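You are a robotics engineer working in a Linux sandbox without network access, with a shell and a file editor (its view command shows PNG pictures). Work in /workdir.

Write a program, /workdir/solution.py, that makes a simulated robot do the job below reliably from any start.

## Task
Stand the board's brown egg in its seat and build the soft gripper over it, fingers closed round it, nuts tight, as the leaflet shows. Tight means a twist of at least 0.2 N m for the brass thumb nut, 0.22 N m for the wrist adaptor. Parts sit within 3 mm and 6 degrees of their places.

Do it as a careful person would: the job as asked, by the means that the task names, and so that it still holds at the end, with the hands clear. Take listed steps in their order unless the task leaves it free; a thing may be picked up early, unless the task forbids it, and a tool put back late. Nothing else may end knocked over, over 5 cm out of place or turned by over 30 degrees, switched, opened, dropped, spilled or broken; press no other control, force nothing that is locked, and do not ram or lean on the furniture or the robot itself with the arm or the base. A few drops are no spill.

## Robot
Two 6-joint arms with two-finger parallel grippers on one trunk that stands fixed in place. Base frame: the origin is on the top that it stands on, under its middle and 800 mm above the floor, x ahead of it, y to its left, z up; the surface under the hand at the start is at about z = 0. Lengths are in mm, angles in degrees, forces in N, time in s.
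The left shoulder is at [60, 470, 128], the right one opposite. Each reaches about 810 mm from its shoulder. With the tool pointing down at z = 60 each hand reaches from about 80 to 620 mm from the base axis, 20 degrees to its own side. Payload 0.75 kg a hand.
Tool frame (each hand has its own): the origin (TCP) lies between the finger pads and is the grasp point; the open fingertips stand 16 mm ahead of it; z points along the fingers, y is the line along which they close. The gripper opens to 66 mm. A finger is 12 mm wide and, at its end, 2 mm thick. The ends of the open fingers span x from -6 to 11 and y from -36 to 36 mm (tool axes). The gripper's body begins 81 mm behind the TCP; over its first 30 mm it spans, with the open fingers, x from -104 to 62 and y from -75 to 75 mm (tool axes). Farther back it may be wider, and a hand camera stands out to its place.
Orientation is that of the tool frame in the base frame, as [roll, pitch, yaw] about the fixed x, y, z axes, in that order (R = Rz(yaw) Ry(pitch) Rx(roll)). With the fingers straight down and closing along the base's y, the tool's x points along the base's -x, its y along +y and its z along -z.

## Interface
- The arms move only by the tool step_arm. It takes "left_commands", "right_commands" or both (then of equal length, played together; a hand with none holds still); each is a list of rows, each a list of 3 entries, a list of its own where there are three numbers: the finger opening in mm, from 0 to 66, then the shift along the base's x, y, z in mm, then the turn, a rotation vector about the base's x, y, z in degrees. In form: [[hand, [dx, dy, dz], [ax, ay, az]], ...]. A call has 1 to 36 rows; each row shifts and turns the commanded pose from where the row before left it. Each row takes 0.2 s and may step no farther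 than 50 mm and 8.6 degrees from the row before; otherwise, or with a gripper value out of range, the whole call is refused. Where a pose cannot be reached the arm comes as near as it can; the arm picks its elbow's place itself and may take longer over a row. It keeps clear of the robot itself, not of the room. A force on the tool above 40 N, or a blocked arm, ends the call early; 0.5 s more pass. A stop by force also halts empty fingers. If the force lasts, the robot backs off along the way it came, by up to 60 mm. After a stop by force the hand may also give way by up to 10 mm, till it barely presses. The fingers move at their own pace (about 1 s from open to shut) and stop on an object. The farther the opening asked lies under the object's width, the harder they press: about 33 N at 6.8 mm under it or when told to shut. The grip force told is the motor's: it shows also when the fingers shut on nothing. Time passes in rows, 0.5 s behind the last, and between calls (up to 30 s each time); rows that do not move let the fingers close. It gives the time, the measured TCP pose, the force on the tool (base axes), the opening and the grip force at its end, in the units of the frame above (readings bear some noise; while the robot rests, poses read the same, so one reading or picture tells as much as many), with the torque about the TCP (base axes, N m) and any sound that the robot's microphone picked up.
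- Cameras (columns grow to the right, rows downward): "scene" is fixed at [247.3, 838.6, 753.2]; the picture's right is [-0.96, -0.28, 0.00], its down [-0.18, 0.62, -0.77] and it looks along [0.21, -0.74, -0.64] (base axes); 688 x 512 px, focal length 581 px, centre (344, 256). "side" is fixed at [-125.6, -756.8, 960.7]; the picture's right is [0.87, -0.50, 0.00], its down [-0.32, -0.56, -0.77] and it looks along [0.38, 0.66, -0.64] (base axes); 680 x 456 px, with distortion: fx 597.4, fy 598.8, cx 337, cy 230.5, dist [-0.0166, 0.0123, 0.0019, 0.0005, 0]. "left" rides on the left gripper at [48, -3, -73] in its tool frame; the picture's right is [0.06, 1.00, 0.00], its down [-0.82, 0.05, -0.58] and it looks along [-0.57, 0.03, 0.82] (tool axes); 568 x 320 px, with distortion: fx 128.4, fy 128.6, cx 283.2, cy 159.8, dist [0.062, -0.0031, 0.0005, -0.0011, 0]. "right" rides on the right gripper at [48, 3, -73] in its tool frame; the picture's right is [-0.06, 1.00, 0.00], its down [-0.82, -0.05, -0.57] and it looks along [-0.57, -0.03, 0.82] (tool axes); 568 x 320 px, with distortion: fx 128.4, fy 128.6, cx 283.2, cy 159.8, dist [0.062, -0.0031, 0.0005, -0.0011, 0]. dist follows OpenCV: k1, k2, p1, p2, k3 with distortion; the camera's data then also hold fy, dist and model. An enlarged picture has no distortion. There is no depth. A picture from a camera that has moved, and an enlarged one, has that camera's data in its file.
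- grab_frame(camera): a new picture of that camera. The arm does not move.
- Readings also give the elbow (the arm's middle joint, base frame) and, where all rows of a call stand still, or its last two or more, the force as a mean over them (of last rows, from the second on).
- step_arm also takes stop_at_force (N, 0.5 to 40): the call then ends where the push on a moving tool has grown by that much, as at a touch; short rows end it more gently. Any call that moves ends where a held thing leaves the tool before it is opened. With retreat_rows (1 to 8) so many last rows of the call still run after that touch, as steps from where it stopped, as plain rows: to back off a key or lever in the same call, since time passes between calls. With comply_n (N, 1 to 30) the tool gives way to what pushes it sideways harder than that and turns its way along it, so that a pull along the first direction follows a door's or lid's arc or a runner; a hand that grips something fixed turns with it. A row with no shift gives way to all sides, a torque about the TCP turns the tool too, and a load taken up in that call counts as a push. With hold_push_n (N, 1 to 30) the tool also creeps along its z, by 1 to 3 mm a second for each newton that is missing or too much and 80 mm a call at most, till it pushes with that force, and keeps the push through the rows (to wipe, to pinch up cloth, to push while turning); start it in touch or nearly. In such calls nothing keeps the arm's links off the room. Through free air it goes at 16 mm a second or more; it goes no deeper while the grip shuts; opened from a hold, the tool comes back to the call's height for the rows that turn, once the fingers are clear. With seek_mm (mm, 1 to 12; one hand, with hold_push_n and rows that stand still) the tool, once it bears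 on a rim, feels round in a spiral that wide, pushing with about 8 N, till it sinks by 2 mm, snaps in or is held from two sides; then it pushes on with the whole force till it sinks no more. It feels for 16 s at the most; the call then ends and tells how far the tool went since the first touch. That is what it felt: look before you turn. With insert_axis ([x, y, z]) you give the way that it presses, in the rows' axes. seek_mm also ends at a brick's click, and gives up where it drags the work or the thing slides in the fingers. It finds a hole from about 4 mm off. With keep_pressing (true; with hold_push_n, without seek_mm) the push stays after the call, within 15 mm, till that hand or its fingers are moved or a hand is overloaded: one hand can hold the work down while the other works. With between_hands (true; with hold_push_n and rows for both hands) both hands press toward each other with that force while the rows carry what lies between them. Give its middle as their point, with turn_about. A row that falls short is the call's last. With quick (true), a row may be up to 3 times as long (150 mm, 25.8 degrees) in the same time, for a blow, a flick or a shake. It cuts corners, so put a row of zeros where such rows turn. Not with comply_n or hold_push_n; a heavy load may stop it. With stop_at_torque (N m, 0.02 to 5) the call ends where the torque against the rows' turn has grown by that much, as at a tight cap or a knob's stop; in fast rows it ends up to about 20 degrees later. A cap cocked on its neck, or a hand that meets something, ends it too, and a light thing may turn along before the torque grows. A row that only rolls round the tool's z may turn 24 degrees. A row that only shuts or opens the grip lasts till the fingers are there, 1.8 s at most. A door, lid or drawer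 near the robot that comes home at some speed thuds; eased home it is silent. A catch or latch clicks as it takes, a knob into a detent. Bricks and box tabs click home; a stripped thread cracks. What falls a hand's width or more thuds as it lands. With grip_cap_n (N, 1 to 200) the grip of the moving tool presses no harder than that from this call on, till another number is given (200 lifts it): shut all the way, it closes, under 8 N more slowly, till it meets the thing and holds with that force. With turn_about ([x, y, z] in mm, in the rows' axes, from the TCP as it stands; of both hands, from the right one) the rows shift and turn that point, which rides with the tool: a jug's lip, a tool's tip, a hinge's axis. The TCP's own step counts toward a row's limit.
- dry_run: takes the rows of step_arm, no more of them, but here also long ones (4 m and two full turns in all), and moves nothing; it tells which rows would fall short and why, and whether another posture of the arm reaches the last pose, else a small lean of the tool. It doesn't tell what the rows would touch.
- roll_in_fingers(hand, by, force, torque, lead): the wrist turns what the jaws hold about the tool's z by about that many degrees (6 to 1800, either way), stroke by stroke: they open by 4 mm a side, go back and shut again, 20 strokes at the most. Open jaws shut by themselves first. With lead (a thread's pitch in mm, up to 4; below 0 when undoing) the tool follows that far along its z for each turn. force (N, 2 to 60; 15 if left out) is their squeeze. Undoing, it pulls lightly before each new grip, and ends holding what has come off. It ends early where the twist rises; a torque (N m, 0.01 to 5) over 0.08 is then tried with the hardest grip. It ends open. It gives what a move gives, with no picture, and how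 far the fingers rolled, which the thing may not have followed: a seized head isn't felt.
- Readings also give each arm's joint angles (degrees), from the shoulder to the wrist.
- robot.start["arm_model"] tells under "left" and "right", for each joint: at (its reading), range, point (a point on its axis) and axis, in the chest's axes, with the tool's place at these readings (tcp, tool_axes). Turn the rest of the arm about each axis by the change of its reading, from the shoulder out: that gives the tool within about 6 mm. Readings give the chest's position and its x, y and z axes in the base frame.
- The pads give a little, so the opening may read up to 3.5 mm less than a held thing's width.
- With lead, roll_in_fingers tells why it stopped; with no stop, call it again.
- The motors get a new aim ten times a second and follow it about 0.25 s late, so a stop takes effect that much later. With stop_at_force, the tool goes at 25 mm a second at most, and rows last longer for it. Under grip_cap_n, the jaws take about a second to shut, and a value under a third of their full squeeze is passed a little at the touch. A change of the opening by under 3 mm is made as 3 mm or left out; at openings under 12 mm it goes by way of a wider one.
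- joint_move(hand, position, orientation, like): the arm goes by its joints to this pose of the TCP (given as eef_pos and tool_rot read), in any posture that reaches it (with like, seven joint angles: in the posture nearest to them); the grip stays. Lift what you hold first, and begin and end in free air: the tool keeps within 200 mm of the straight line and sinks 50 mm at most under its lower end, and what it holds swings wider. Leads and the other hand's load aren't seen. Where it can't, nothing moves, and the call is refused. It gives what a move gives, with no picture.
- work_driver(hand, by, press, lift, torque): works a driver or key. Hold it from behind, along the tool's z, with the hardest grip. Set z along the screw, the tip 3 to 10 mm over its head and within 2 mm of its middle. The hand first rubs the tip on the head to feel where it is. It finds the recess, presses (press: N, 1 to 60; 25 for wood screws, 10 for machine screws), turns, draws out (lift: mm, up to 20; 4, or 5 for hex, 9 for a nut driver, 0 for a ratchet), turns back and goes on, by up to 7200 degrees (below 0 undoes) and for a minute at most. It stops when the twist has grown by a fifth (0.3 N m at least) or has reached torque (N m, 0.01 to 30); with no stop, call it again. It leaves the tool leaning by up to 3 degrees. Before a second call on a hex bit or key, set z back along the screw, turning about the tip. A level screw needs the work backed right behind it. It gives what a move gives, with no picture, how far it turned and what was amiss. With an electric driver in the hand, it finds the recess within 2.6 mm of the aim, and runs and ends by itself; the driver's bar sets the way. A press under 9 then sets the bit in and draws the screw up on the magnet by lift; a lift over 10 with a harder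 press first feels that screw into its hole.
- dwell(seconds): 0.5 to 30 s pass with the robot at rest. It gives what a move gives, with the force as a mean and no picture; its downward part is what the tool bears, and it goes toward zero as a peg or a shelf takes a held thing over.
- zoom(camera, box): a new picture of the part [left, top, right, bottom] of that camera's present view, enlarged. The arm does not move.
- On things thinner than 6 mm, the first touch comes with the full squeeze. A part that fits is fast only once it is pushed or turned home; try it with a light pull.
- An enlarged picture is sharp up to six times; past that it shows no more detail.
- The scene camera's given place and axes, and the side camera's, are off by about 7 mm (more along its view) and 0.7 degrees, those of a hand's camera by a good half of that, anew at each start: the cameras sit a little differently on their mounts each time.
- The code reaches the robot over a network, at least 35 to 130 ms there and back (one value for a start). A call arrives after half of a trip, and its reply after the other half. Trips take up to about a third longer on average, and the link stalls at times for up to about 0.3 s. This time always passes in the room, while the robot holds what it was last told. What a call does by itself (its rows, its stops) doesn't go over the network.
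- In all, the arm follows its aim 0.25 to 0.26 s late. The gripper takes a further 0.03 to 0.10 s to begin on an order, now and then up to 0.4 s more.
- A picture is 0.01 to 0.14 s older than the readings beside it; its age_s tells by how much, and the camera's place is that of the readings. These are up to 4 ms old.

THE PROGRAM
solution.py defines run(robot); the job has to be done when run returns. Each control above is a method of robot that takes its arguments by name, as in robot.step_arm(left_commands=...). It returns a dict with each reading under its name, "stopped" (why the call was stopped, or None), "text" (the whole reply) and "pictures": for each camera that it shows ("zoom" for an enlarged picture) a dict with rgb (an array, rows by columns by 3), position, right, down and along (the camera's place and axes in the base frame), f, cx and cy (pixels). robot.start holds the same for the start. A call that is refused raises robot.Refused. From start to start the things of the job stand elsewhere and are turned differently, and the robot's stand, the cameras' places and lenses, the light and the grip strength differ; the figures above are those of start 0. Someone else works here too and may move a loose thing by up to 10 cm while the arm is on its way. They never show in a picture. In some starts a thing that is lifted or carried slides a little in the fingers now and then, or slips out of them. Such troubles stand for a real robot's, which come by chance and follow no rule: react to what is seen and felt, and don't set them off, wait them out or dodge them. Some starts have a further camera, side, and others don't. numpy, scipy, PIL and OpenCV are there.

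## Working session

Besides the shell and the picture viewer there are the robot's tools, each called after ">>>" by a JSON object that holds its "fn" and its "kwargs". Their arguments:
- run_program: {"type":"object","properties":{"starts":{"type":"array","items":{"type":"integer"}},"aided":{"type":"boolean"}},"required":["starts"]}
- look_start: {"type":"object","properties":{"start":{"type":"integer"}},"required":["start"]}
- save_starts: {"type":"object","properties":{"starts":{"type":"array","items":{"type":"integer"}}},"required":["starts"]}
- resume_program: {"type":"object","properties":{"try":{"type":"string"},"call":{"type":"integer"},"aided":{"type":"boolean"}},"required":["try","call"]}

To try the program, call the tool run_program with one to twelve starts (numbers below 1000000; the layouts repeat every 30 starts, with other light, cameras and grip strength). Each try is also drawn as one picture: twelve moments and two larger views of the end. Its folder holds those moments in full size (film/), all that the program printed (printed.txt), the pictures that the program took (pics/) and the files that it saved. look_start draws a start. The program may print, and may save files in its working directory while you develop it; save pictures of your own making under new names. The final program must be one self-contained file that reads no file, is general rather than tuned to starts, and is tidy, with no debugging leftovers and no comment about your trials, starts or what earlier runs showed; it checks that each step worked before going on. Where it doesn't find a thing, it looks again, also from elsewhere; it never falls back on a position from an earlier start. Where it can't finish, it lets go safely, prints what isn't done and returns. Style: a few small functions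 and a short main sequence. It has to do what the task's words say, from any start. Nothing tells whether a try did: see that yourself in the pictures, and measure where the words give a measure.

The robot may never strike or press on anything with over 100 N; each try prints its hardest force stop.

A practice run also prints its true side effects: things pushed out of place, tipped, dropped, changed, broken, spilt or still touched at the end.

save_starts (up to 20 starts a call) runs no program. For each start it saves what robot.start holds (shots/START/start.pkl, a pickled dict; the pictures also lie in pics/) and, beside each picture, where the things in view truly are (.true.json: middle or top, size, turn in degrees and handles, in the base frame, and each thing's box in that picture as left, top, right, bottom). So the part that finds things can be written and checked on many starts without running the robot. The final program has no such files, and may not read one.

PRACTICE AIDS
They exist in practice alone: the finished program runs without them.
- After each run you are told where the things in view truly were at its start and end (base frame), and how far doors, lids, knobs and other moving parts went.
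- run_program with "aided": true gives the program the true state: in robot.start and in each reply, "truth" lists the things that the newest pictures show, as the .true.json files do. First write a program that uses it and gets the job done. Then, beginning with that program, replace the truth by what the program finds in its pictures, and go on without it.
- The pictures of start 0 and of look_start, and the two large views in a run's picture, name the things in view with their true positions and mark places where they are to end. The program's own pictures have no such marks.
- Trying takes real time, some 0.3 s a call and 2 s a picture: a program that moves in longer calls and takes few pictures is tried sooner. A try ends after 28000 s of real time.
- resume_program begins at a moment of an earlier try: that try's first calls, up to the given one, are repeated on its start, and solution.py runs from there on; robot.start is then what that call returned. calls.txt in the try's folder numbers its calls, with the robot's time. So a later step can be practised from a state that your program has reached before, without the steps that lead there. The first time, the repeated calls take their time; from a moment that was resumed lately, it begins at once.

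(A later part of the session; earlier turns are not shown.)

```bash
cd /workdir; wc -l src/*; cat src/e_arm.py
```

```text
   134 src/a_geometry.py
   244 src/b_shapes.py
   258 src/c_vision.py
    86 src/d_belief.py
   254 src/e_arm.py
    95 src/f_space.py
   268 src/g_cell.py
   199 src/h_parts.py
   466 src/i_handling.py
   128 src/j_job.py
  2132 total
# -------------------------------------------------------------------------------------------------- arms

UPPER_ARM, FOREARM, WRIST, BEND = 305.9, 300.0, 199.8, 11.31
LOW, HIGH = np.array([-100, -95, 23, -168, 14, -168]), np.array([100, 66, 165, 168, 121, 168])
FRICTION = np.array([.22, .55, .45, .12, .15, .22])
STIFFNESS = np.array([.8, 2, 1.4, .5, .5, .3])
PLAY = np.array([.05, .06, .1, .12, .12, .15])
WIDEST = 66
ROUGHLY = np.array([1, 1, 1, 1.5, 1.5, 1.5])
HAND = Shape().block(rect(-22, 26, -76, 76), -100, -76).block(rect(-112, -30, -22, 22), -135, -90)
HAND = HAND.block(rect(24, 62, -10, 10), -100, -75).block(rect(-32, 32, -32, 32), -225, -100).done()
LINK = Shape().block(rect(-34, 34, -34, 34), -25, 320).done()


def spin(axis, degrees):
    """Like about(), for the y or z axis, and quicker."""
    i, j = (2, 0) if axis is Y else (0, 1)
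    T = np.tile(np.eye(4), np.shape(degrees) + (1, 1))
    T[..., i, i] = T[..., j, j] = np.cos(np.radians(degrees))
    T[..., j, i] = np.sin(np.radians(degrees))
    T[..., i, j] = -T[..., j, i]
    return T


def links(base, side, q):
    """The frames of upper arm, forearm and tool at the joint angles q."""
    q1, q2, q3, q4, q5, q6 = np.moveaxis(q, -1, 0)
    upper = base @ spin(Z, side * q1) @ spin(Y, q2 + BEND)
    fore = upper @ along(Z, UPPER_ARM) @ spin(Y, q3 - BEND)
    wrist = fore @ along(Z, FOREARM) @ spin(Z, side * q4) @ spin(Y, q5) @ spin(Z, side * q6)
    return upper, fore, wrist @ along(Z, WRIST)


def joint_angles(base, side, tool):
    """The joint angles for a pose of the tool, with the elbow up and the wrist bent forward."""
    tool = inv(base) @ tool
    x, y, z = np.moveaxis(move(tool, -WRIST * Z), -1, 0)
    cos = (x * x + y * y + z * z - UPPER_ARM ** 2 - FOREARM ** 2) / (2 * UPPER_ARM * FOREARM)
    elbow = np.arccos(np.clip(cos, -1, 1))
    lean = np.arctan2(np.hypot(x, y), z) - np.arctan2(FOREARM * np.sin(elbow), UPPER_ARM + FOREARM * np.cos(elbow))
    waist, lean, elbow = np.degrees([np.arctan2(y, x), lean, elbow])
    R = spin(Y, -lean - elbow) @ spin(Z, -waist) @ tool
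    roll, pitch, turn = np.degrees([np.arctan2(R[..., 1, 2], R[..., 0, 2]), np.arccos(R[..., 2, 2].clip(-1, 1)),
                                    np.arctan2(R[..., 2, 1], -R[..., 2, 0])])
    return np.stack([side * waist, lean - BEND, elbow + BEND, side * roll, pitch, side * turn], -1)


def steps_between(a, b):
    """The shifts and turns, in the base's axes, that lead from the poses a to the poses b."""
    return np.concatenate([b[..., :3, 3] - a[..., :3, 3], twist(b @ inv(a))[..., 3:]], -1)


def leeway(q):
    """How far the joints are from the ends of their useful range. A nearly straight elbow steers badly."""
    return np.minimum((q - LOW) * (1, 1, .25, 1, 1, 1), HIGH - q).min(-1)


@lru_cache(64)
def hand_spheres(opening):
    """Spheres that cover the hand, as x, y, z and radius in the tool frame."""
    finger = [(x, y, z, 0) for z in (15.5, 11, 6, 0, -7, -15) for y in (.1 * (15.5 - z), 2 + .44 * (15.5 - z))
              for x in np.linspace(-.8 - .36 * (15.5 - z), 9 + .22 * (15.5 - z), 3 + (z < 8) + (z < -3))]
    finger += [(x, y, z, r) for y, z, r, xs in ((12, -24, 9, (-8, 1, 11)), (15, -37, 11, (-12, 1, 13)),
                                                (16, -53, 13, (-16, 1, 18)), (16, -70, 13, (-9, 9))) for x in xs]
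    fingers = [(x, side * (y + opening / 2), z, r) for x, y, z, r in finger for side in (1, -1)]
    rail = [(x, y, z, 7) for x, z in ((-24, -97), (-13, -87), (13, -87), (24, -97)) for y in np.linspace(-69, 69, 13)]
    rail += [(x, y, z, 0) for x, z in ((-30, -96), (-19, -81), (19, -81), (30, -96)) for y in (-75, 75)]
    cameras = [(x, y, z, 13.5) for x, z in ((-96, -111), (-78, -119)) for y in (-10, 10)]
    cameras += [(x, y, z, 2) for x, z in ((-109, -116), (-101, -97), (-64, -114)) for y in (-19, 19)]
    body = [(53, -83, 12.5), (35, -84, 7), (-33, -94, 11), (-52, -125, 13), (-24, -120, 21), (-2, -120, 20),
            (0, -160, 36), (0, -200, 40)]
    return np.array(fingers + rail + cameras + [(x, 0, z, r) for x, z, r in body])


class Arm:
    """One arm: its motors' angles, and the errors that tell where its tool truly is."""

    def __init__(self, robot, name):
        self.robot, self.name, self.side = robot, name, 1 if name == 'right' else -1
        chest = frame(np.array(robot.start['chest axes']).T, robot.start['chest position'])
        self.shoulder = pose(at=move(chest, np.array(robot.start['arm_model'][name]['point'][1])))
        self.errors = np.zeros(18)  # the shoulder's twist, the joints' offsets, the joints' passing play
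        self.parent, self.span, self.load, self.moored = None, slice(0), None, False
        self.travel, self.opening, self.girth, self.q = 0, WIDEST, 0, np.zeros(6)
        self.read(robot.start)

    def read(self, reply):
        axes = Rotation.from_euler('xyz', reply[self.name + '_tool_rot'], degrees=True).as_matrix()
        self.reading = frame(axes, reply[self.name + '_eef_pos'])
        before, self.q = self.q, joint_angles(self.shoulder, self.side, self.reading)
        self.travel += abs(self.q - before).sum()
        self.width = float(np.clip(reply[self.name + '_grip_width'], 0, WIDEST))
        self.force = np.array(reply[self.name + '_wrist_force'])
        self.torque = np.array(reply[self.name + '_wrist_torque'])
        wrists = self.tool(self.q + .01 * np.eye(7, 6, -1)) @ along(Z, -WRIST)
        torques = steps_between(wrists[0], wrists[1:]) / .01 @ np.r_[np.degrees(self.force) / 1000, self.torque]
        if not self.moored:  # the forces read falsely while the hand grips something that is screwed down
            self.lag = np.clip(.3 * np.tanh((self.q - before) / .3) * FRICTION - torques / STIFFNESS, -FRICTION, FRICTION)

    def frames(self, q, errors=None):
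        errors = self.errors if errors is None else errors
        return links(self.shoulder @ untwist(errors[..., :6]), self.side, q + errors[..., 6:12] + errors[..., 12:])

    def tool(self, q):
        return self.frames(q)[2]

    def joints(self, tool):
        base = self.shoulder @ untwist(self.errors[:6])
        return joint_angles(base, self.side, tool) - self.errors[6:12] - self.errors[12:]

    def world(self):
        return self.tool(self.q)

    def slope(self):
        return twist(inv(self.world()) @ self.frames(self.q, self.errors + .01 * np.eye(18))[2]).T / .01

    def nudge(self, step):
        self.errors = self.errors + step

    def bodies(self):
        upper, fore, tool = self.frames(self.q)
        return [(jaws_shape(round(self.width)), tool), (HAND, tool), (LINK, fore), (LINK, upper)]

    def spheres(self, q, opening=None, laden=True):
        """Centres and radii of spheres that cover the arm and its load at each of the joint angles q."""
        _, fore, tool = self.frames(q)
        hand = hand_spheres(round(self.width if opening is None else opening))
        if laden and self.load is not None:
            hand = np.r_[hand, np.pad(move(self.load.local, self.load.shape.points), ((0, 0), (0, 1)))]
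        centres = np.concatenate([move(tool, hand[:, :3]), move(fore, np.outer(range(0, 300, 50), Z))], -2)
        return centres, np.r_[hand[:, 3], [42] * 6]

    def play(self, steps, rest=0, **options):
        """Runs rows of shift and turn, and then some still rows. Tells why they were stopped, if at all."""
        splits = 1 + (norm(steps.reshape(-1, 2, 3), axis=2) / (49, 25 if 'quick' in options else 8.5)).max(1).astype(int)
        steps = np.pad(np.repeat(steps / splits[:, None], splits, 0), ((0, rest), (0, 0)))
        rows = [[float(self.opening), step[:3].tolist(), step[3:].tolist()] for step in steps]
        for first in range(0, len(rows), 36):
            reply = self.robot.step_arm(**{self.name + '_commands': rows[first:first + 36]}, **options)
            self.read(reply)
            if reply['stopped']:
                break
        return reply['stopped']

    def follow(self, path, lags, **options):
        """Runs through joint angles, a row each, aiming past them by the lags and by the sag under gravity."""
        _, fore, tool = links(self.shoulder, self.side, path[:, None] + .01 * np.eye(7, 6, -1))
        heights = .05 * fore[..., 2, 3] + .145 * move(tool, -96 * Z)[..., 2]
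        aims = links(self.shoulder, self.side, path + lags + (heights[:, 1:] - heights[:, :1]) / .01 / STIFFNESS)[2]
        self.lag = lags[-1]
        return self.play(steps_between(aims[:-1], aims[1:]), **options)

    def send(self, path, **options):
        """Runs along a path of joint angles, and pushes each joint through its friction."""
        path, lags = np.r_[[self.q], path], [self.lag]
        for step in np.diff(path, axis=0):
            lags.append(np.clip(lags[-1] + step * FRICTION / .15, -FRICTION, FRICTION))
        return self.follow(path, lags, **options)

    def set_jaws(self, opening, squeeze=None):
        self.opening, self.moored = min(opening, WIDEST), False
        self.play(np.zeros((0, 6)), rest=1, **({} if squeeze is None else {'grip_cap_n': squeeze}))

    def gripping(self):
        """Whether the jaws are still kept apart by what they closed on."""
        return self.width > .7 * self.girth - 3

    def push(self, axis, force, rest, **options):
        return self.play(np.zeros((0, 6)), rest, hold_push_n=force, insert_axis=axis.tolist(), **options)

    def press(self, axis, force):
        """Creeps along an axis till the tool pushes with this force and gets no farther."""
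        for _ in range(6):
            before = self.world()
            if self.push(axis, force, 6) or (self.world() - before)[:3, 3] @ axis < .4:
                break

    def ease(self, axis):
        """Takes off a push, which would otherwise stay."""
        for _ in range(3):
            if self.bearing(axis) > 3:
                self.push(axis, 1, 12)

    def feel(self, axis, force, width):
        """Feels round on a rim for the opening."""
        self.push(axis, force, 2, seek_mm=width)

    def bearing(self, axis):
        """The force with which the tool bears on something along an axis, beyond the joints' friction."""
        rates = self.joints(pose(at=axis) @ self.world()) - self.q
        return -self.force @ axis - 1000 * np.radians(abs(rates)) @ (FRICTION * STIFFNESS)

    def error(self, held, goal):
        return twist(inv(goal) @ self.world() @ held)

    def correct(self, held, goal, tolerance, **options):
        """One small step that brings a frame held by the tool near its goal, in spite of friction and scatter."""
        rng, probes = np.random.default_rng(0), self.tool(self.q + .01 * np.eye(6))
        error = self.error(held, goal) / tolerance
        effect = (twist(inv(goal) @ probes @ held) / tolerance - error) / .01
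        forward = steps_between(self.world(), probes) / .01
        best, scatter = -error @ np.linalg.solve(effect, forward), rng.normal(size=(32, 1, 6))
        longest = max(3, norm(best[:3]))
        lags = (self.lag + .3 * FRICTION * rng.normal(size=scatter.shape)).clip(-FRICTION, FRICTION)
        for size in (1.5, .7, .3):
            steps = best + size * rng.normal(size=(200, 6)) * (1, 1, 1, .2, .2, .2)
            steps[::2, 3:] = 0
            steps *= np.minimum(1, longest / norm(steps[:, :3], axis=1))[:, None]
            sizes = norm(steps.reshape(-1, 2, 3), axis=2)
            sizes = np.minimum(.8 * sizes, (.35, .27) + sizes * (.12, 0)).repeat(3, 1)
            pushes = (steps + sizes * scatter) @ np.linalg.inv(forward)
            moves = pushes + .8 * (lags - (lags + pushes).clip(-FRICTION, FRICTION))
            best = steps[np.hypot(.8, norm(error + moves @ effect, axis=2)).mean(0).argmin()]
        return self.play(best[None], **options)

    def lead(self, held, goals, tolerance=ROUGHLY):
        """Takes a held frame through poses that lie close together. It gives up where it meets resistance."""
        for goal in goals:
            way = unit((goal - self.world() @ held)[:3, 3])
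            if self.correct(held, goal, tolerance) or self.bearing(way) > 11:
                self.ease(way)
                raise Setback(f'the {self.name} hand met something')

    def settle(self, held, goal, tolerance, tries=10):
        """Brings a held frame within the tolerance of its goal, as far as it can."""
        for _ in range(tries):
            if abs(self.error(held, goal) / tolerance).max() > 1:
                self.lead(held, [goal], tolerance)

    def glide(self, held, start, goal, stride=12):
        """Leads a held frame along a straight way."""
        way = twist(inv(start) @ goal)
        count = int(max(norm(way[:3]) / stride, norm(way[3:]) / 5)) + 1
        self.lead(held, start @ untwist(np.outer(np.arange(1, count + 1) / count, way)))

    def near(self, q):
        return norm(self.error(pose(), self.tool(q)) / np.repeat((16, 4), 3)) < 1

    def paced(self, waypoints, speed):
        """Joint angles through the waypoints, a row apart at this speed, starting and ending softly."""
        waypoints = np.r_[[self.q], np.reshape(waypoints, (-1, 6))]
        fine = np.concatenate([np.linspace(a, b, 12, endpoint=False) for a, b in zip(waypoints, waypoints[1:])]
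                              + [waypoints[-1:]])
        tools = self.tool(fine)
        steps = twist(inv(tools[:-1]) @ tools[1:])
        rows = np.max([norm(steps[:, :3], axis=1) / (.2 * speed), norm(steps[:, 3:], axis=1) / min(6.5, speed / 12),
                       abs(np.diff(fine, axis=0)).max(1) / 12], axis=0)
        rows = np.r_[0, np.cumsum(rows + 1e-9)]
        count = int(np.ceil(rows[-1]))
        pace = np.r_[.4, np.ones(count - 1), .6] if count > 2 else np.ones(count)
        marks = np.cumsum(pace) / pace.sum() * rows[-1]
        return np.stack([np.interp(marks, rows, column) for column in fine.T], 1)
```

```bash
cd /workdir; cat src/i_handling.py
```

```text
# ---------------------------------------------------------------------------------------------- handling

RACK_WAY = pose(at=np.array([(-46, 0, 2), (0, 0, 2), (0, 0, 0)]))
STEP, TIGHT = 7.5, .48
BACKS = np.array([0, 8, 20, 35, 50, 75, 100, 130])


class Site(namedtuple('Site', 'base way')):
    """A place for a part, as the last of a way of poses in the frame of a thing."""

    def world(self):
        return self.base.world() @ self.way

    def axis(self):
        """The direction of the way's last stretch."""
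        return unit(np.diff(self.world()[-2:, :3, 3], axis=0)[0])

    def tolerance(self):
        return np.r_[.4 + .8 * abs(self.axis() @ self.world()[-1, :3, :3]), 1.5, 1.5, 2]

    def matching(self, part):
        """The same site, turned as nearly like the part as its symmetry allows."""
        offsets = twist(inv(self.world()[-1] @ part.kind.symmetry) @ part.world())
        return Site(self.base, self.way @ part.kind.symmetry[norm(offsets[:, 3:], axis=1).argmin()])

    def gap(self, part):
        return move(self.matching(part).world()[-1], part.shape.middle) - part.centre()

    def shortfall(self, part):
        return self.gap(part) @ self.axis()

    def misfit(self, part):
        """How far a part is from this place, in mm and in degrees."""
        offset = inv(self.matching(part).world()[-1]) @ part.world()
        return norm(self.gap(part)), angle(offset[:3, 2], Z) if part.kind.round else norm(twist(offset)[3:])

    def holds(self, part):
        """Whether a part has gone so far in that it stays."""
        aside = norm(np.cross(self.gap(part), self.axis()))
        return -9 < self.shortfall(part) < part.kind.caught and aside < 4 and self.misfit(part)[1] < 20


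def backed(tools, distance):
    """Tool poses drawn back between the fingers' own line and straight up."""
    y, z = tools[..., :3, 1], tools[..., :3, 2]
    return frame(np.eye(3), np.multiply.outer(distance, unit(Z - y * y[..., 2:] - z))) @ tools


def standoffs(arm, tools, clearance, least, slack=0):
    """From how far back the tool poses are best approached, and at what cost. A cramped standoff costs more."""
    backs, costs, tight = np.zeros(len(tools)), np.full(len(tools), np.inf), np.zeros(len(tools))
    left = np.arange(len(tools))
    for back in BACKS:
        q = arm.joints(backed(tools[left], back))
        play = leeway(q) + slack / 3
        left, play, room = left[play > 1], play[play > 1], clearance(q[play > 1]) + slack
        left, play, room = (values[room > .3 + .03 * back] for values in (left, play, room))
        tight[left] = np.maximum(tight[left], (2 + .1 * back) / (room + .5) + 8 / (play + 2))
        free = (room > 15) & (back >= least)
        cost = tight[left] + back / 100 + np.where(free, 0, 10 if back >= 20 else np.inf)
        backs[left[cost < costs[left]]] = back
        costs[left], left = np.minimum(costs[left], cost), left[~free]
    return backs, costs


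def reach(cell, arm, part, T, tools, opening, slack=0):
    """Standoffs and costs of these poses of the tool round the part, if that lay at T."""
    found, usable = np.full((2, len(tools)), np.inf), tools[:, 2, 2] < .3
    clearance = cell.clearance(arm, opening, [part], [(part.shape, T)], laden=False)
    found[:, usable] = standoffs(arm, tools[usable], clearance, 50, slack)
    return found


def way_costs(cell, arm, part, way, grips, opening, slack=0, turns=None):
    """The costs of turns and grips for a part that is led along a way of poses, and taken or let go at the last."""
    held = combine(part.kind.symmetry if turns is None else turns, grips)
    costs = reach(cell, arm, part, way[-1], way[-1] @ held, opening, slack)[1]
    clearance = cell.clearance(arm, part.kind.width, [part], laden=False)
    for T in way[:-1]:
        costs[np.isfinite(costs)] += .5 * standoffs(arm, T @ held[np.isfinite(costs)], clearance, 0, slack)[1]
    return costs.reshape(-1, len(grips))


def rack_sites(cell, part):
    """The free slots of the rack, for a finger that faces either way."""
    others = [inv(cell.board.world()) @ other.world() for other in cell.parts if other is not part]
    return [Site(cell.board, RACK_WAY @ pose((0, 0, yaw), (x - yaw / 25, y, 122)))
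            for x, y in RACK_SLOTS if all(norm(T[:3, 3] - (x, y, 122)) > 25 for T in others) for yaw in (0, 180)]


def board_sites(cell, part, turns):
    """Sites on free stretches of the board, for a part in any of these turns."""
    spots = move(cell.board.world(), grid(rect(-95, 130, -270, 280), 15, 9))
    others = np.vstack([move(t.world(), t.shape.points) for t in cell.things() if t is not part])
    room = norm(spots[:, None, :2] - others[others[:, 2] > BOARD_TOP + 3, :2], axis=2).min(1) - part.kind.size
    room[cell.hidden(spots, spots.mean(0) + 9000 * Z, [part])] = -1
    turns = turns @ pose(at=-part.shape.middle)
    turns = along(Z, BOARD_TOP - move(turns, part.kind.shape.points)[..., 2].min(1)) @ turns
    worth, places = np.minimum(room, 60) - .03 * norm(spots - part.centre(), axis=1) - 99 * (room < 8), []
    while len(places) < len(turns) or len(places) < 5 * len(turns) and worth.max() > -30:
        best = spots[worth.argmax()]
        places += list(pose(at=best * (1, 1, 0)) @ turns)
        worth[norm(spots - best, axis=1) < 110] = -999
    return [Site(cell.board, inv(cell.board.world()) @ along(Z, [12, 0]) @ T) for T in places]


def resting_sites(cell, part):
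    """Sites where a part would lie still, to be taken up anew."""
    if part.kind.shape is FINGER:
        return rack_sites(cell, part)
    lying = about(Z, np.arange(0, 360, 45)) @ about(Y, 90)
    return board_sites(cell, part, np.r_[pose()[None], lying] if part.kind.round else about(Z, np.arange(0, 120, 20)))


def way_in(cell, part, site):
    """The poses that lead to where a part is: along its slot or pin if it is in one, in its own frame."""
    for other in [site] + rack_sites(cell, part) * (part.kind.shape is FINGER):
        way = other.world()[:, :3, 3]
        if norm(other.gap(part)) < min(norm(way[0] - way[-1]) + 15, 30):
            return inv(part.world()) @ pose(at=way - way[-1]) @ part.world()
    return pose()[None]


def plan(cell, part, site, pains):
    """The cost, the arm and grip to take a part with, and the site to take it to next.

    With some pains it may be put down on the way. With more, the fingers may open less, and close on it askew.
    """
    kind, start = part.kind, Site(part, way_in(cell, part, site))
    sites = [start, site] + (resting_sites(cell, part) if pains else [])
    turns = pivot(kind.waist * Z, ASKEW) if pains > 1 and kind.round else kind.symmetry
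    first = np.array([way_costs(cell, arm, part, start.world(), kind.grips, kind.ajar if pains > 1 else kind.gape, 0, turns)
                      for arm in cell.arms]) + 20 * norm(turns[:, 2:3, :2], axis=2)
    ends = np.array([first.min(1)] + [[
        way_costs(cell, arm, part, other.world(), kind.grips, kind.ajar if other is site else kind.gape).min(0)
        for arm in cell.arms] for other in sites[1:]])
    own = kind.costs + 2 * kind.grips[:, 2, 2] + 5 + 2 * cell.whim(2, len(kind.grips))
    hops = (ends[:, None] + ends + own).reshape(len(sites), len(sites), -1)
    total, after = dijkstra(hops.min(2), indices=1, return_predecessors=True)
    after = max(after[0], 1)
    side, k = divmod(hops[0, after].argmin(), len(kind.grips))
    return total[0], cell.arms[side], turns[first[side, :, k].argmin()] @ kind.grips[k], sites[after]


def easiest(cell, parts, site):
    """The part that is easiest to bring to a site, with its plan."""
    options = []
    for pains, enough in enumerate((16, 26, np.inf)):
        options += [(*plan(cell, part, site, pains), part) for part in parts]
        best = min(options, key=lambda option: option[0])
        if best[0] < enough:
            return best[1:]
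    raise Setback(f'no hand gets at the {parts[0].kind.name}')


def opening_for(cell, arm, part, tool):
    """The fingers open well clear of a part if there is room for that."""
    roomy = cell.clearance(arm, part.kind.gape, [part], laden=False)(arm.joints(tool)) > .3
    return part.kind.gape if roomy else part.kind.ajar


def approach(cell, part, arm, grip, fast=False):
    """Brings the open fingers round a part, at this pose of the tool in the part's frame. A loose part must show."""
    planned = part.world() @ grip
    opening = opening_for(cell, arm, part, planned)
    back = reach(cell, arm, part, part.world(), planned[None], opening, 1)[0, 0] or 20
    arm.set_jaws(opening)
    cell.go(arm, arm.joints(backed(planned, back)))
    stops = [back] + [stop for stop in (45, 18) if stop < back - 15] + [0]
    for stop, after in zip(stops, stops[1:]):
        view = cell.look(arm, part.centre(), part.kind.size + 14)
        if cell.observe(part, view, .53, NUDGED) is False and not fast:
            raise Setback(f'the {part.kind.name} is not where it was')
        if cell.clearance(arm, opening, [part])(arm.joints(part.world() @ grip)) < -3:
            raise Setback(f'there is no room round the {part.kind.name}')
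        arm.glide(inv(grip), *backed(part.world() @ grip, [stop, after]) @ inv(grip))
    return back


def pinch(part, arm, grip, tolerance=(1, 1, 1, 2, 2, 2)):
    """Shuts the fingers on a part. Gives the lag of the joints before that."""
    arm.settle(inv(grip), part.world(), np.array(tolerance), 5)
    lag, arm.girth = arm.lag, part.kind.girth(grip)
    arm.set_jaws(0, part.kind.squeeze)
    if not arm.gripping() or arm.width > arm.girth + 2 + part.kind.width * abs(grip[2, 1]):
        raise Setback(f'the fingers missed the {part.kind.name}')
    return lag


def pick(cell, part, arm, grip):
    """Takes hold of a part. Tells how far to draw back with it."""
    part.sure = False
    back = approach(cell, part, arm, grip)
    pinch(part, arm, grip)
    cell.belief.adopt(part, arm)
    part.local[1, 3] -= move(part.local, move(grip, PINCH))[1]
    arm.load, part.sure = cell.belief.reset(part, part.drift(1) + part.kind.doubt(0, 50 * abs(grip[2, 1]))), True
    return back


def draw_out(cell, arm, site, back=40):
    """Takes the held part out of where it lies."""
    part = arm.load
    way = part.world() @ way_in(cell, part, site)[::-1]
    for start, goal in zip(way, way[1:]):
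        arm.glide(part.local, start, goal, 8)
    arm.glide(pose(), arm.world(), backed(arm.world(), back), 20)
    check_load(cell, arm)


def check_load(cell, arm, view=None):
    """Sees how the held part lies in the fingers. Soft parts are squashed between them."""
    part, kind = arm.load, arm.load.kind
    if kind.soft:
        share = (arm.width + .3 + min(kind.squeeze / 33, 1)) / arm.girth
        part.shape = Squashed(kind.shape, part.local[1, :3], np.clip(share, .7, 1))
    view = view or cell.snap(arm.camera, part.centre(), kind.size + 10)
    if not arm.gripping() or cell.observe(part, view, .5, (.2, 2, 5)) is False and part.sure:
        part.sure = False
        raise Setback(f'the {kind.name} has slipped')


def bring(cell, arm, site):
    """Carries the held part to the last stretch of a site's way. Gives the site, turned to suit the hand."""
    part, grip = arm.load, inv(arm.load.local)
    costs = way_costs(cell, arm, part, site.world(), grip[None], part.kind.ajar, slack=3)
    if np.isinf(costs.min()):
        raise Setback(f'the {part.kind.name} lies wrongly in the fingers')
    site = Site(site.base, site.way @ part.kind.symmetry[costs.argmin()])
    tool = site.world()[0] @ grip
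    back = standoffs(arm, tool[None], cell.clearance(arm), 20 * (len(site.way) < 3), 3)[0][0]
    back = back or 60 * (len(site.way) < 3)
    cell.go(arm, arm.joints(backed(tool, back)))
    for k in range(2):
        cell.bearings(cell.snap(arm.camera))
        watch(cell, arm, site)
        way = site.world() @ inv(part.local)
        way = np.r_[backed(way[0], [back, 15, 0] if len(way) < 3 else [back, 0]), way[1:-1]] @ part.local
        arm.glide(part.local, *way[k:k + 2])
    return site


def watch(cell, arm, site, camera=None):
    """Looks at the held part and at the place that it is to go to. Tells whether that place was seen."""
    part = arm.load
    ends = np.array([part.centre(), move(site.world()[-1], part.shape.middle)])
    view = cell.snap(camera or arm.camera, ends.mean(0), norm(ends[0] - ends[1]) / 2 + part.kind.size + 8)
    if camera is None:
        check_load(cell, arm, view)
        return cell.review(view, site.base)
    return cell.review(view, site.base) and cell.observe(part, view, .62)


def let_go(cell, arm, part):
    """Opens the fingers, and draws them back without brushing the part."""
    tool = arm.world()
    arm.set_jaws(opening_for(cell, arm, part, tool))
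    arm.glide(pose(), tool, backed(tool, 6), 3.5)
    back = standoffs(arm, tool[None], cell.clearance(arm, without=[part]), 50, 3)[0][0] or 30
    arm.glide(pose(), *backed(tool, [6, back]), 15)


def release(cell, arm, parent):
    """Leaves the held part on a thing."""
    part, arm.load = arm.load, None
    part.shape, part.sure = part.kind.shape, False
    cell.belief.adopt(part, parent)
    cell.belief.jolt(part, 2)
    let_go(cell, arm, part)


def put_down(cell, arm, site):
    """Leaves the held part at a resting site. A squashed finger must swell first, or it would fall through the rack."""
    part, site, racked = arm.load, bring(cell, arm, site), len(site.way) == len(RACK_WAY)
    goal = pose(at=2 * racked * Z) @ site.world()[-1]
    arm.glide(part.local, part.world(), pose(at=2 * Z) @ goal, 6)
    arm.settle(part.local, goal, np.array([1, 1, .7, 2, 2, 2]), 3)
    if racked:
        arm.set_jaws(0, 4)
    release(cell, arm, site.base)
    part.sure = racked


def fetch(cell, part, site):
    """Brings a part to a site, with as many changes of grip as that needs. Gives the arm, and the site as turned."""
    for _ in range(4):
        inside, (arm, grip, stop, _) = site.holds(part), easiest(cell, [part], site)
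        back = pick(cell, part, arm, grip)
        if inside and stop is site:
            return arm, site.matching(part)
        draw_out(cell, arm, site, back)
        if stop is site:
            return arm, bring(cell, arm, site)
        put_down(cell, arm, stop)
        if not part.sure:
            confirm(cell, part)
    raise Setback(f'the {part.kind.name} does not come into a useful grip')


def unload(cell, arm, site):
    """Empties a hand after a setback. The part stays in its site if it is in, or else is put down."""
    part = arm.load
    arm.set_jaws(0)
    if arm.width < 1.5:
        arm.load = None
        return strike_off(cell, part)
    if part.sure and site.holds(part):
        return release(cell, arm, site.base)
    part.sure, arm.girth = part.sure and arm.gripping(), min(arm.girth, arm.width + 2)
    draw_out(cell, arm, site)
    hanging = board_sites(cell, part, about(Z, np.arange(0, 360, 45)) @ about(Y, 180) @ frame(part.local[:3, :3], 0 * Z))
    lifted = [[Site(other.base, along(Z, lift) @ other.way) for other in hanging] for lift in (0, 5, 12, 25)]
    for sites in [resting_sites(cell, part) * part.sure] + lifted:
        costs = [way_costs(cell, arm, part, other.world(), inv(part.local)[None], part.kind.gape).min() + cell.whim()
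                 for other in sites]
        if np.isfinite(costs).any():
            return put_down(cell, arm, sites[np.argmin(costs)])
    raise Setback(f'there is no room for the {part.kind.name}')


# ---------------------------------------------------------------------------------------------- fitting

def align(cell, arm, site):
    """Looks and corrects till the held part stands exactly before the last stretch of its way."""
    for k in range(3):
        if not watch(cell, arm, site):
            cell.bearings(cell.snap(arm.camera))
        for camera in cell.fixed:
            watch(cell, arm, site, camera)
        if k and abs(arm.error(arm.load.local, site.world()[-2]) / site.tolerance()).max() < 1.3:
            return
        arm.settle(arm.load.local, site.world()[-2], site.tolerance())


def enter(arm, site, depth=5.5, gate=0):
    """Feeds the held part forward, keeping it on its line. Tells whether it got that deep.

    If it strays from the line before it is through the gate, it goes back to start again.
    """
    start, axis, aim = site.world()[-2], site.axis(), 0
    for _ in range(12 + 3 * gate):
        error = arm.error(arm.load.local, start)
        sunk, astray = error[:3] @ (axis @ start[:3, :3]), abs(error[2]) > 1 and aim < gate + 1
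        if gate and astray:
            aim = -.5
        elif sunk > depth:
            return True
        else:
            aim = min(max(aim, sunk) + 1.5, sunk + np.clip((4 - arm.bearing(axis)) / 2, -1, 3.5))
        arm.correct(arm.load.local, pose(at=aim * axis) @ start, site.tolerance())
    return False


def insert(cell, arm, site, forces=(3,)):
    """Pushes the held part home along its way, feeling for the opening if it bears on a rim."""
    part = arm.load
    for _ in range(3):
        if not site.holds(part):
            align(cell, arm, site)
            if not enter(arm, site):
                arm.feel(site.axis(), 3, 3)
        for force in forces:
            arm.press(site.axis(), force + 2 * min(cell.mishaps, 3))
        arm.ease(site.axis())
        cell.belief.jolt(site.base)
        watch(cell, arm, site)
        if site.holds(part):
            return
        arm.glide(part.local, part.world(), site.world()[-2], 5)
    raise Setback(f'the {part.kind.name} does not go home')


def nestle(cell, arm, site):
    """Stands the egg in its seat."""
    align(cell, arm, site)
    for share in (.4, .7, 1):
        arm.correct(arm.load.local, site.world()[0] @ along(Z, -10 * share), site.tolerance())
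    arm.press(-Z, 2)


def slide(cell, arm, site):
    """Slides a finger into its slot. The stand gives way to a push, so only the pictures tell how it goes."""
    part = arm.load
    for height in (0, .8, -.8, 1.5, -1.5):
        if not site.holds(part):
            mouth = Site(site.base, site.way @ along(Z, height))
            align(cell, arm, mouth)
            enter(arm, mouth, 7, 4)
        left, stalls = site.shortfall(part), 0
        while stalls < 2:
            for stride in np.linspace(0, min(left + 1, 8), 3)[1:]:
                arm.correct(part.local, site.world()[-1] @ along(X, left - stride), site.tolerance())
            cell.belief.jolt(site.base, 3)
            for camera in cell.fixed + [None]:
                watch(cell, arm, site, camera)
            before, left = left, site.shortfall(part)
            if left < 1:
                return
            stalls += before - left < stride / 3
        if left < 2.5:
            return
        arm.glide(part.local, part.world(), site.world()[-2], 5)
        cell.belief.jolt(site.base, 3)
    raise Setback('the finger does not go into its slot')


def best_stroke(cell, arm, part):
    """The best clockwise stroke of a hand round a threaded part: its worth, and the grips along it."""
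    clearance, options = cell.clearance(arm, part.kind.gape, [part]), []
    for lean in (0, -10, 10, -17, 17, -24, 24, -32, 32, -40, 40):
        grip = pose((0, 180 - lean, 0), part.kind.waist * Z) @ pose(at=(not lean) * 2 * X - PINCH)
        grips = about(Z, -np.arange(0, 720, STEP)) @ grip
        q = arm.joints(part.world() @ grips)
        good = (leeway(q) > 3) & (clearance(q) > 3) & (abs(q - np.roll(q, 1, 0)).max(1) < 25)
        run = 0
        for k in range(len(q)):
            run = min(run + 1, 41) * good[k]
            options.append(((run - 1) / (1 + (lean / 17) ** 2), grips[k + 1 - run:k + 1]))
    return max(options, key=lambda option: option[0])


def wind(arm, held, axis, degrees, **options):
    """Turns a frame held by the hand clockwise about the z of another, and leads it onto that axis."""
    start = inv(axis) @ arm.world() @ held
    shares = np.linspace(0, 1, round(degrees / STEP) + 1)[1:]
    off = np.r_[start[:2, 3], .3 + degrees / 330, twist(swing(Z, start[:3, 2]))[3:]]
    path = axis @ untwist(-np.outer(shares, off)) @ pivot(start[:3, 3], about(Z, -degrees * shares)) @ start
    return arm.send(arm.joints(path @ inv(held)), **options)


def tighten(arm, axis):
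    """Turns on in small steps till the twist is well over what is asked, friction and all. Tells whether it got tight."""
    twists = []
    while len(twists) < 12 and max(twists, default=0) < TIGHT and max(twists[-2:] * (len(twists) > 2), default=1) > .2:
        turned_on = arm.joints(axis @ about(Z, -2) @ inv(axis) @ arm.world())
        arm.follow(np.array([arm.q, turned_on]), np.array([arm.lag, arm.lag]))
        twists.append(arm.torque[2])
    return max(twists) > .8 * TIGHT


def screw(cell, part):
    """Runs a threaded part down to its place and tightens it."""
    cell.belief.reset(part, spread(.3, .3, 1.5, 1, 1, 0))
    (_, grips), arm = max([(best_stroke(cell, arm, part), arm) for arm in cell.arms], key=lambda o: o[0][0])
    stroke, home = STEP * (len(grips) - 1), inv(cell.board.world()) @ part.world()
    k = standoffs(arm, part.world() @ grips, cell.clearance(arm, part.kind.gape), 50)[1].argmin()
    approach(cell, part, arm, grips[k], fast=True)
    for _ in range(int(4500 / stroke)):
        arm.set_jaws(part.kind.gape)
        arm.send(arm.joints(part.world() @ grips[:k + 1:2][::-1]), rest=1, quick=True)
        view = cell.snap(arm.camera, part.centre(), 50)
        cell.review(view)
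        cell.observe(part, view, .55)
        arm.lag, arm.moored = pinch(part, arm, grips[0], (1.3, 1.3, 2, 3, 3, 5)), True
        axis = part.world()
        held, k = inv(arm.world()) @ axis, len(grips) - 1
        axis[:2, 3] += np.clip((cell.board.world() @ home - axis)[:2, 3] / 3, -1, 1)
        for share in np.array_split(range(k), k // 13 + 1):
            if wind(arm, held, axis, STEP * len(share), stop_at_torque=.12) and tighten(arm, axis):
                return let_go(cell, arm, part)
        part.local = part.local @ along(Z, -1.1 * stroke / 360)
        cell.belief.loosen(part, spread(.1, .1, .4, .2, .2, 0))
        cell.belief.jolt(part.parent, .6)
    raise Setback(f'the {part.kind.name} does not get tight')
```

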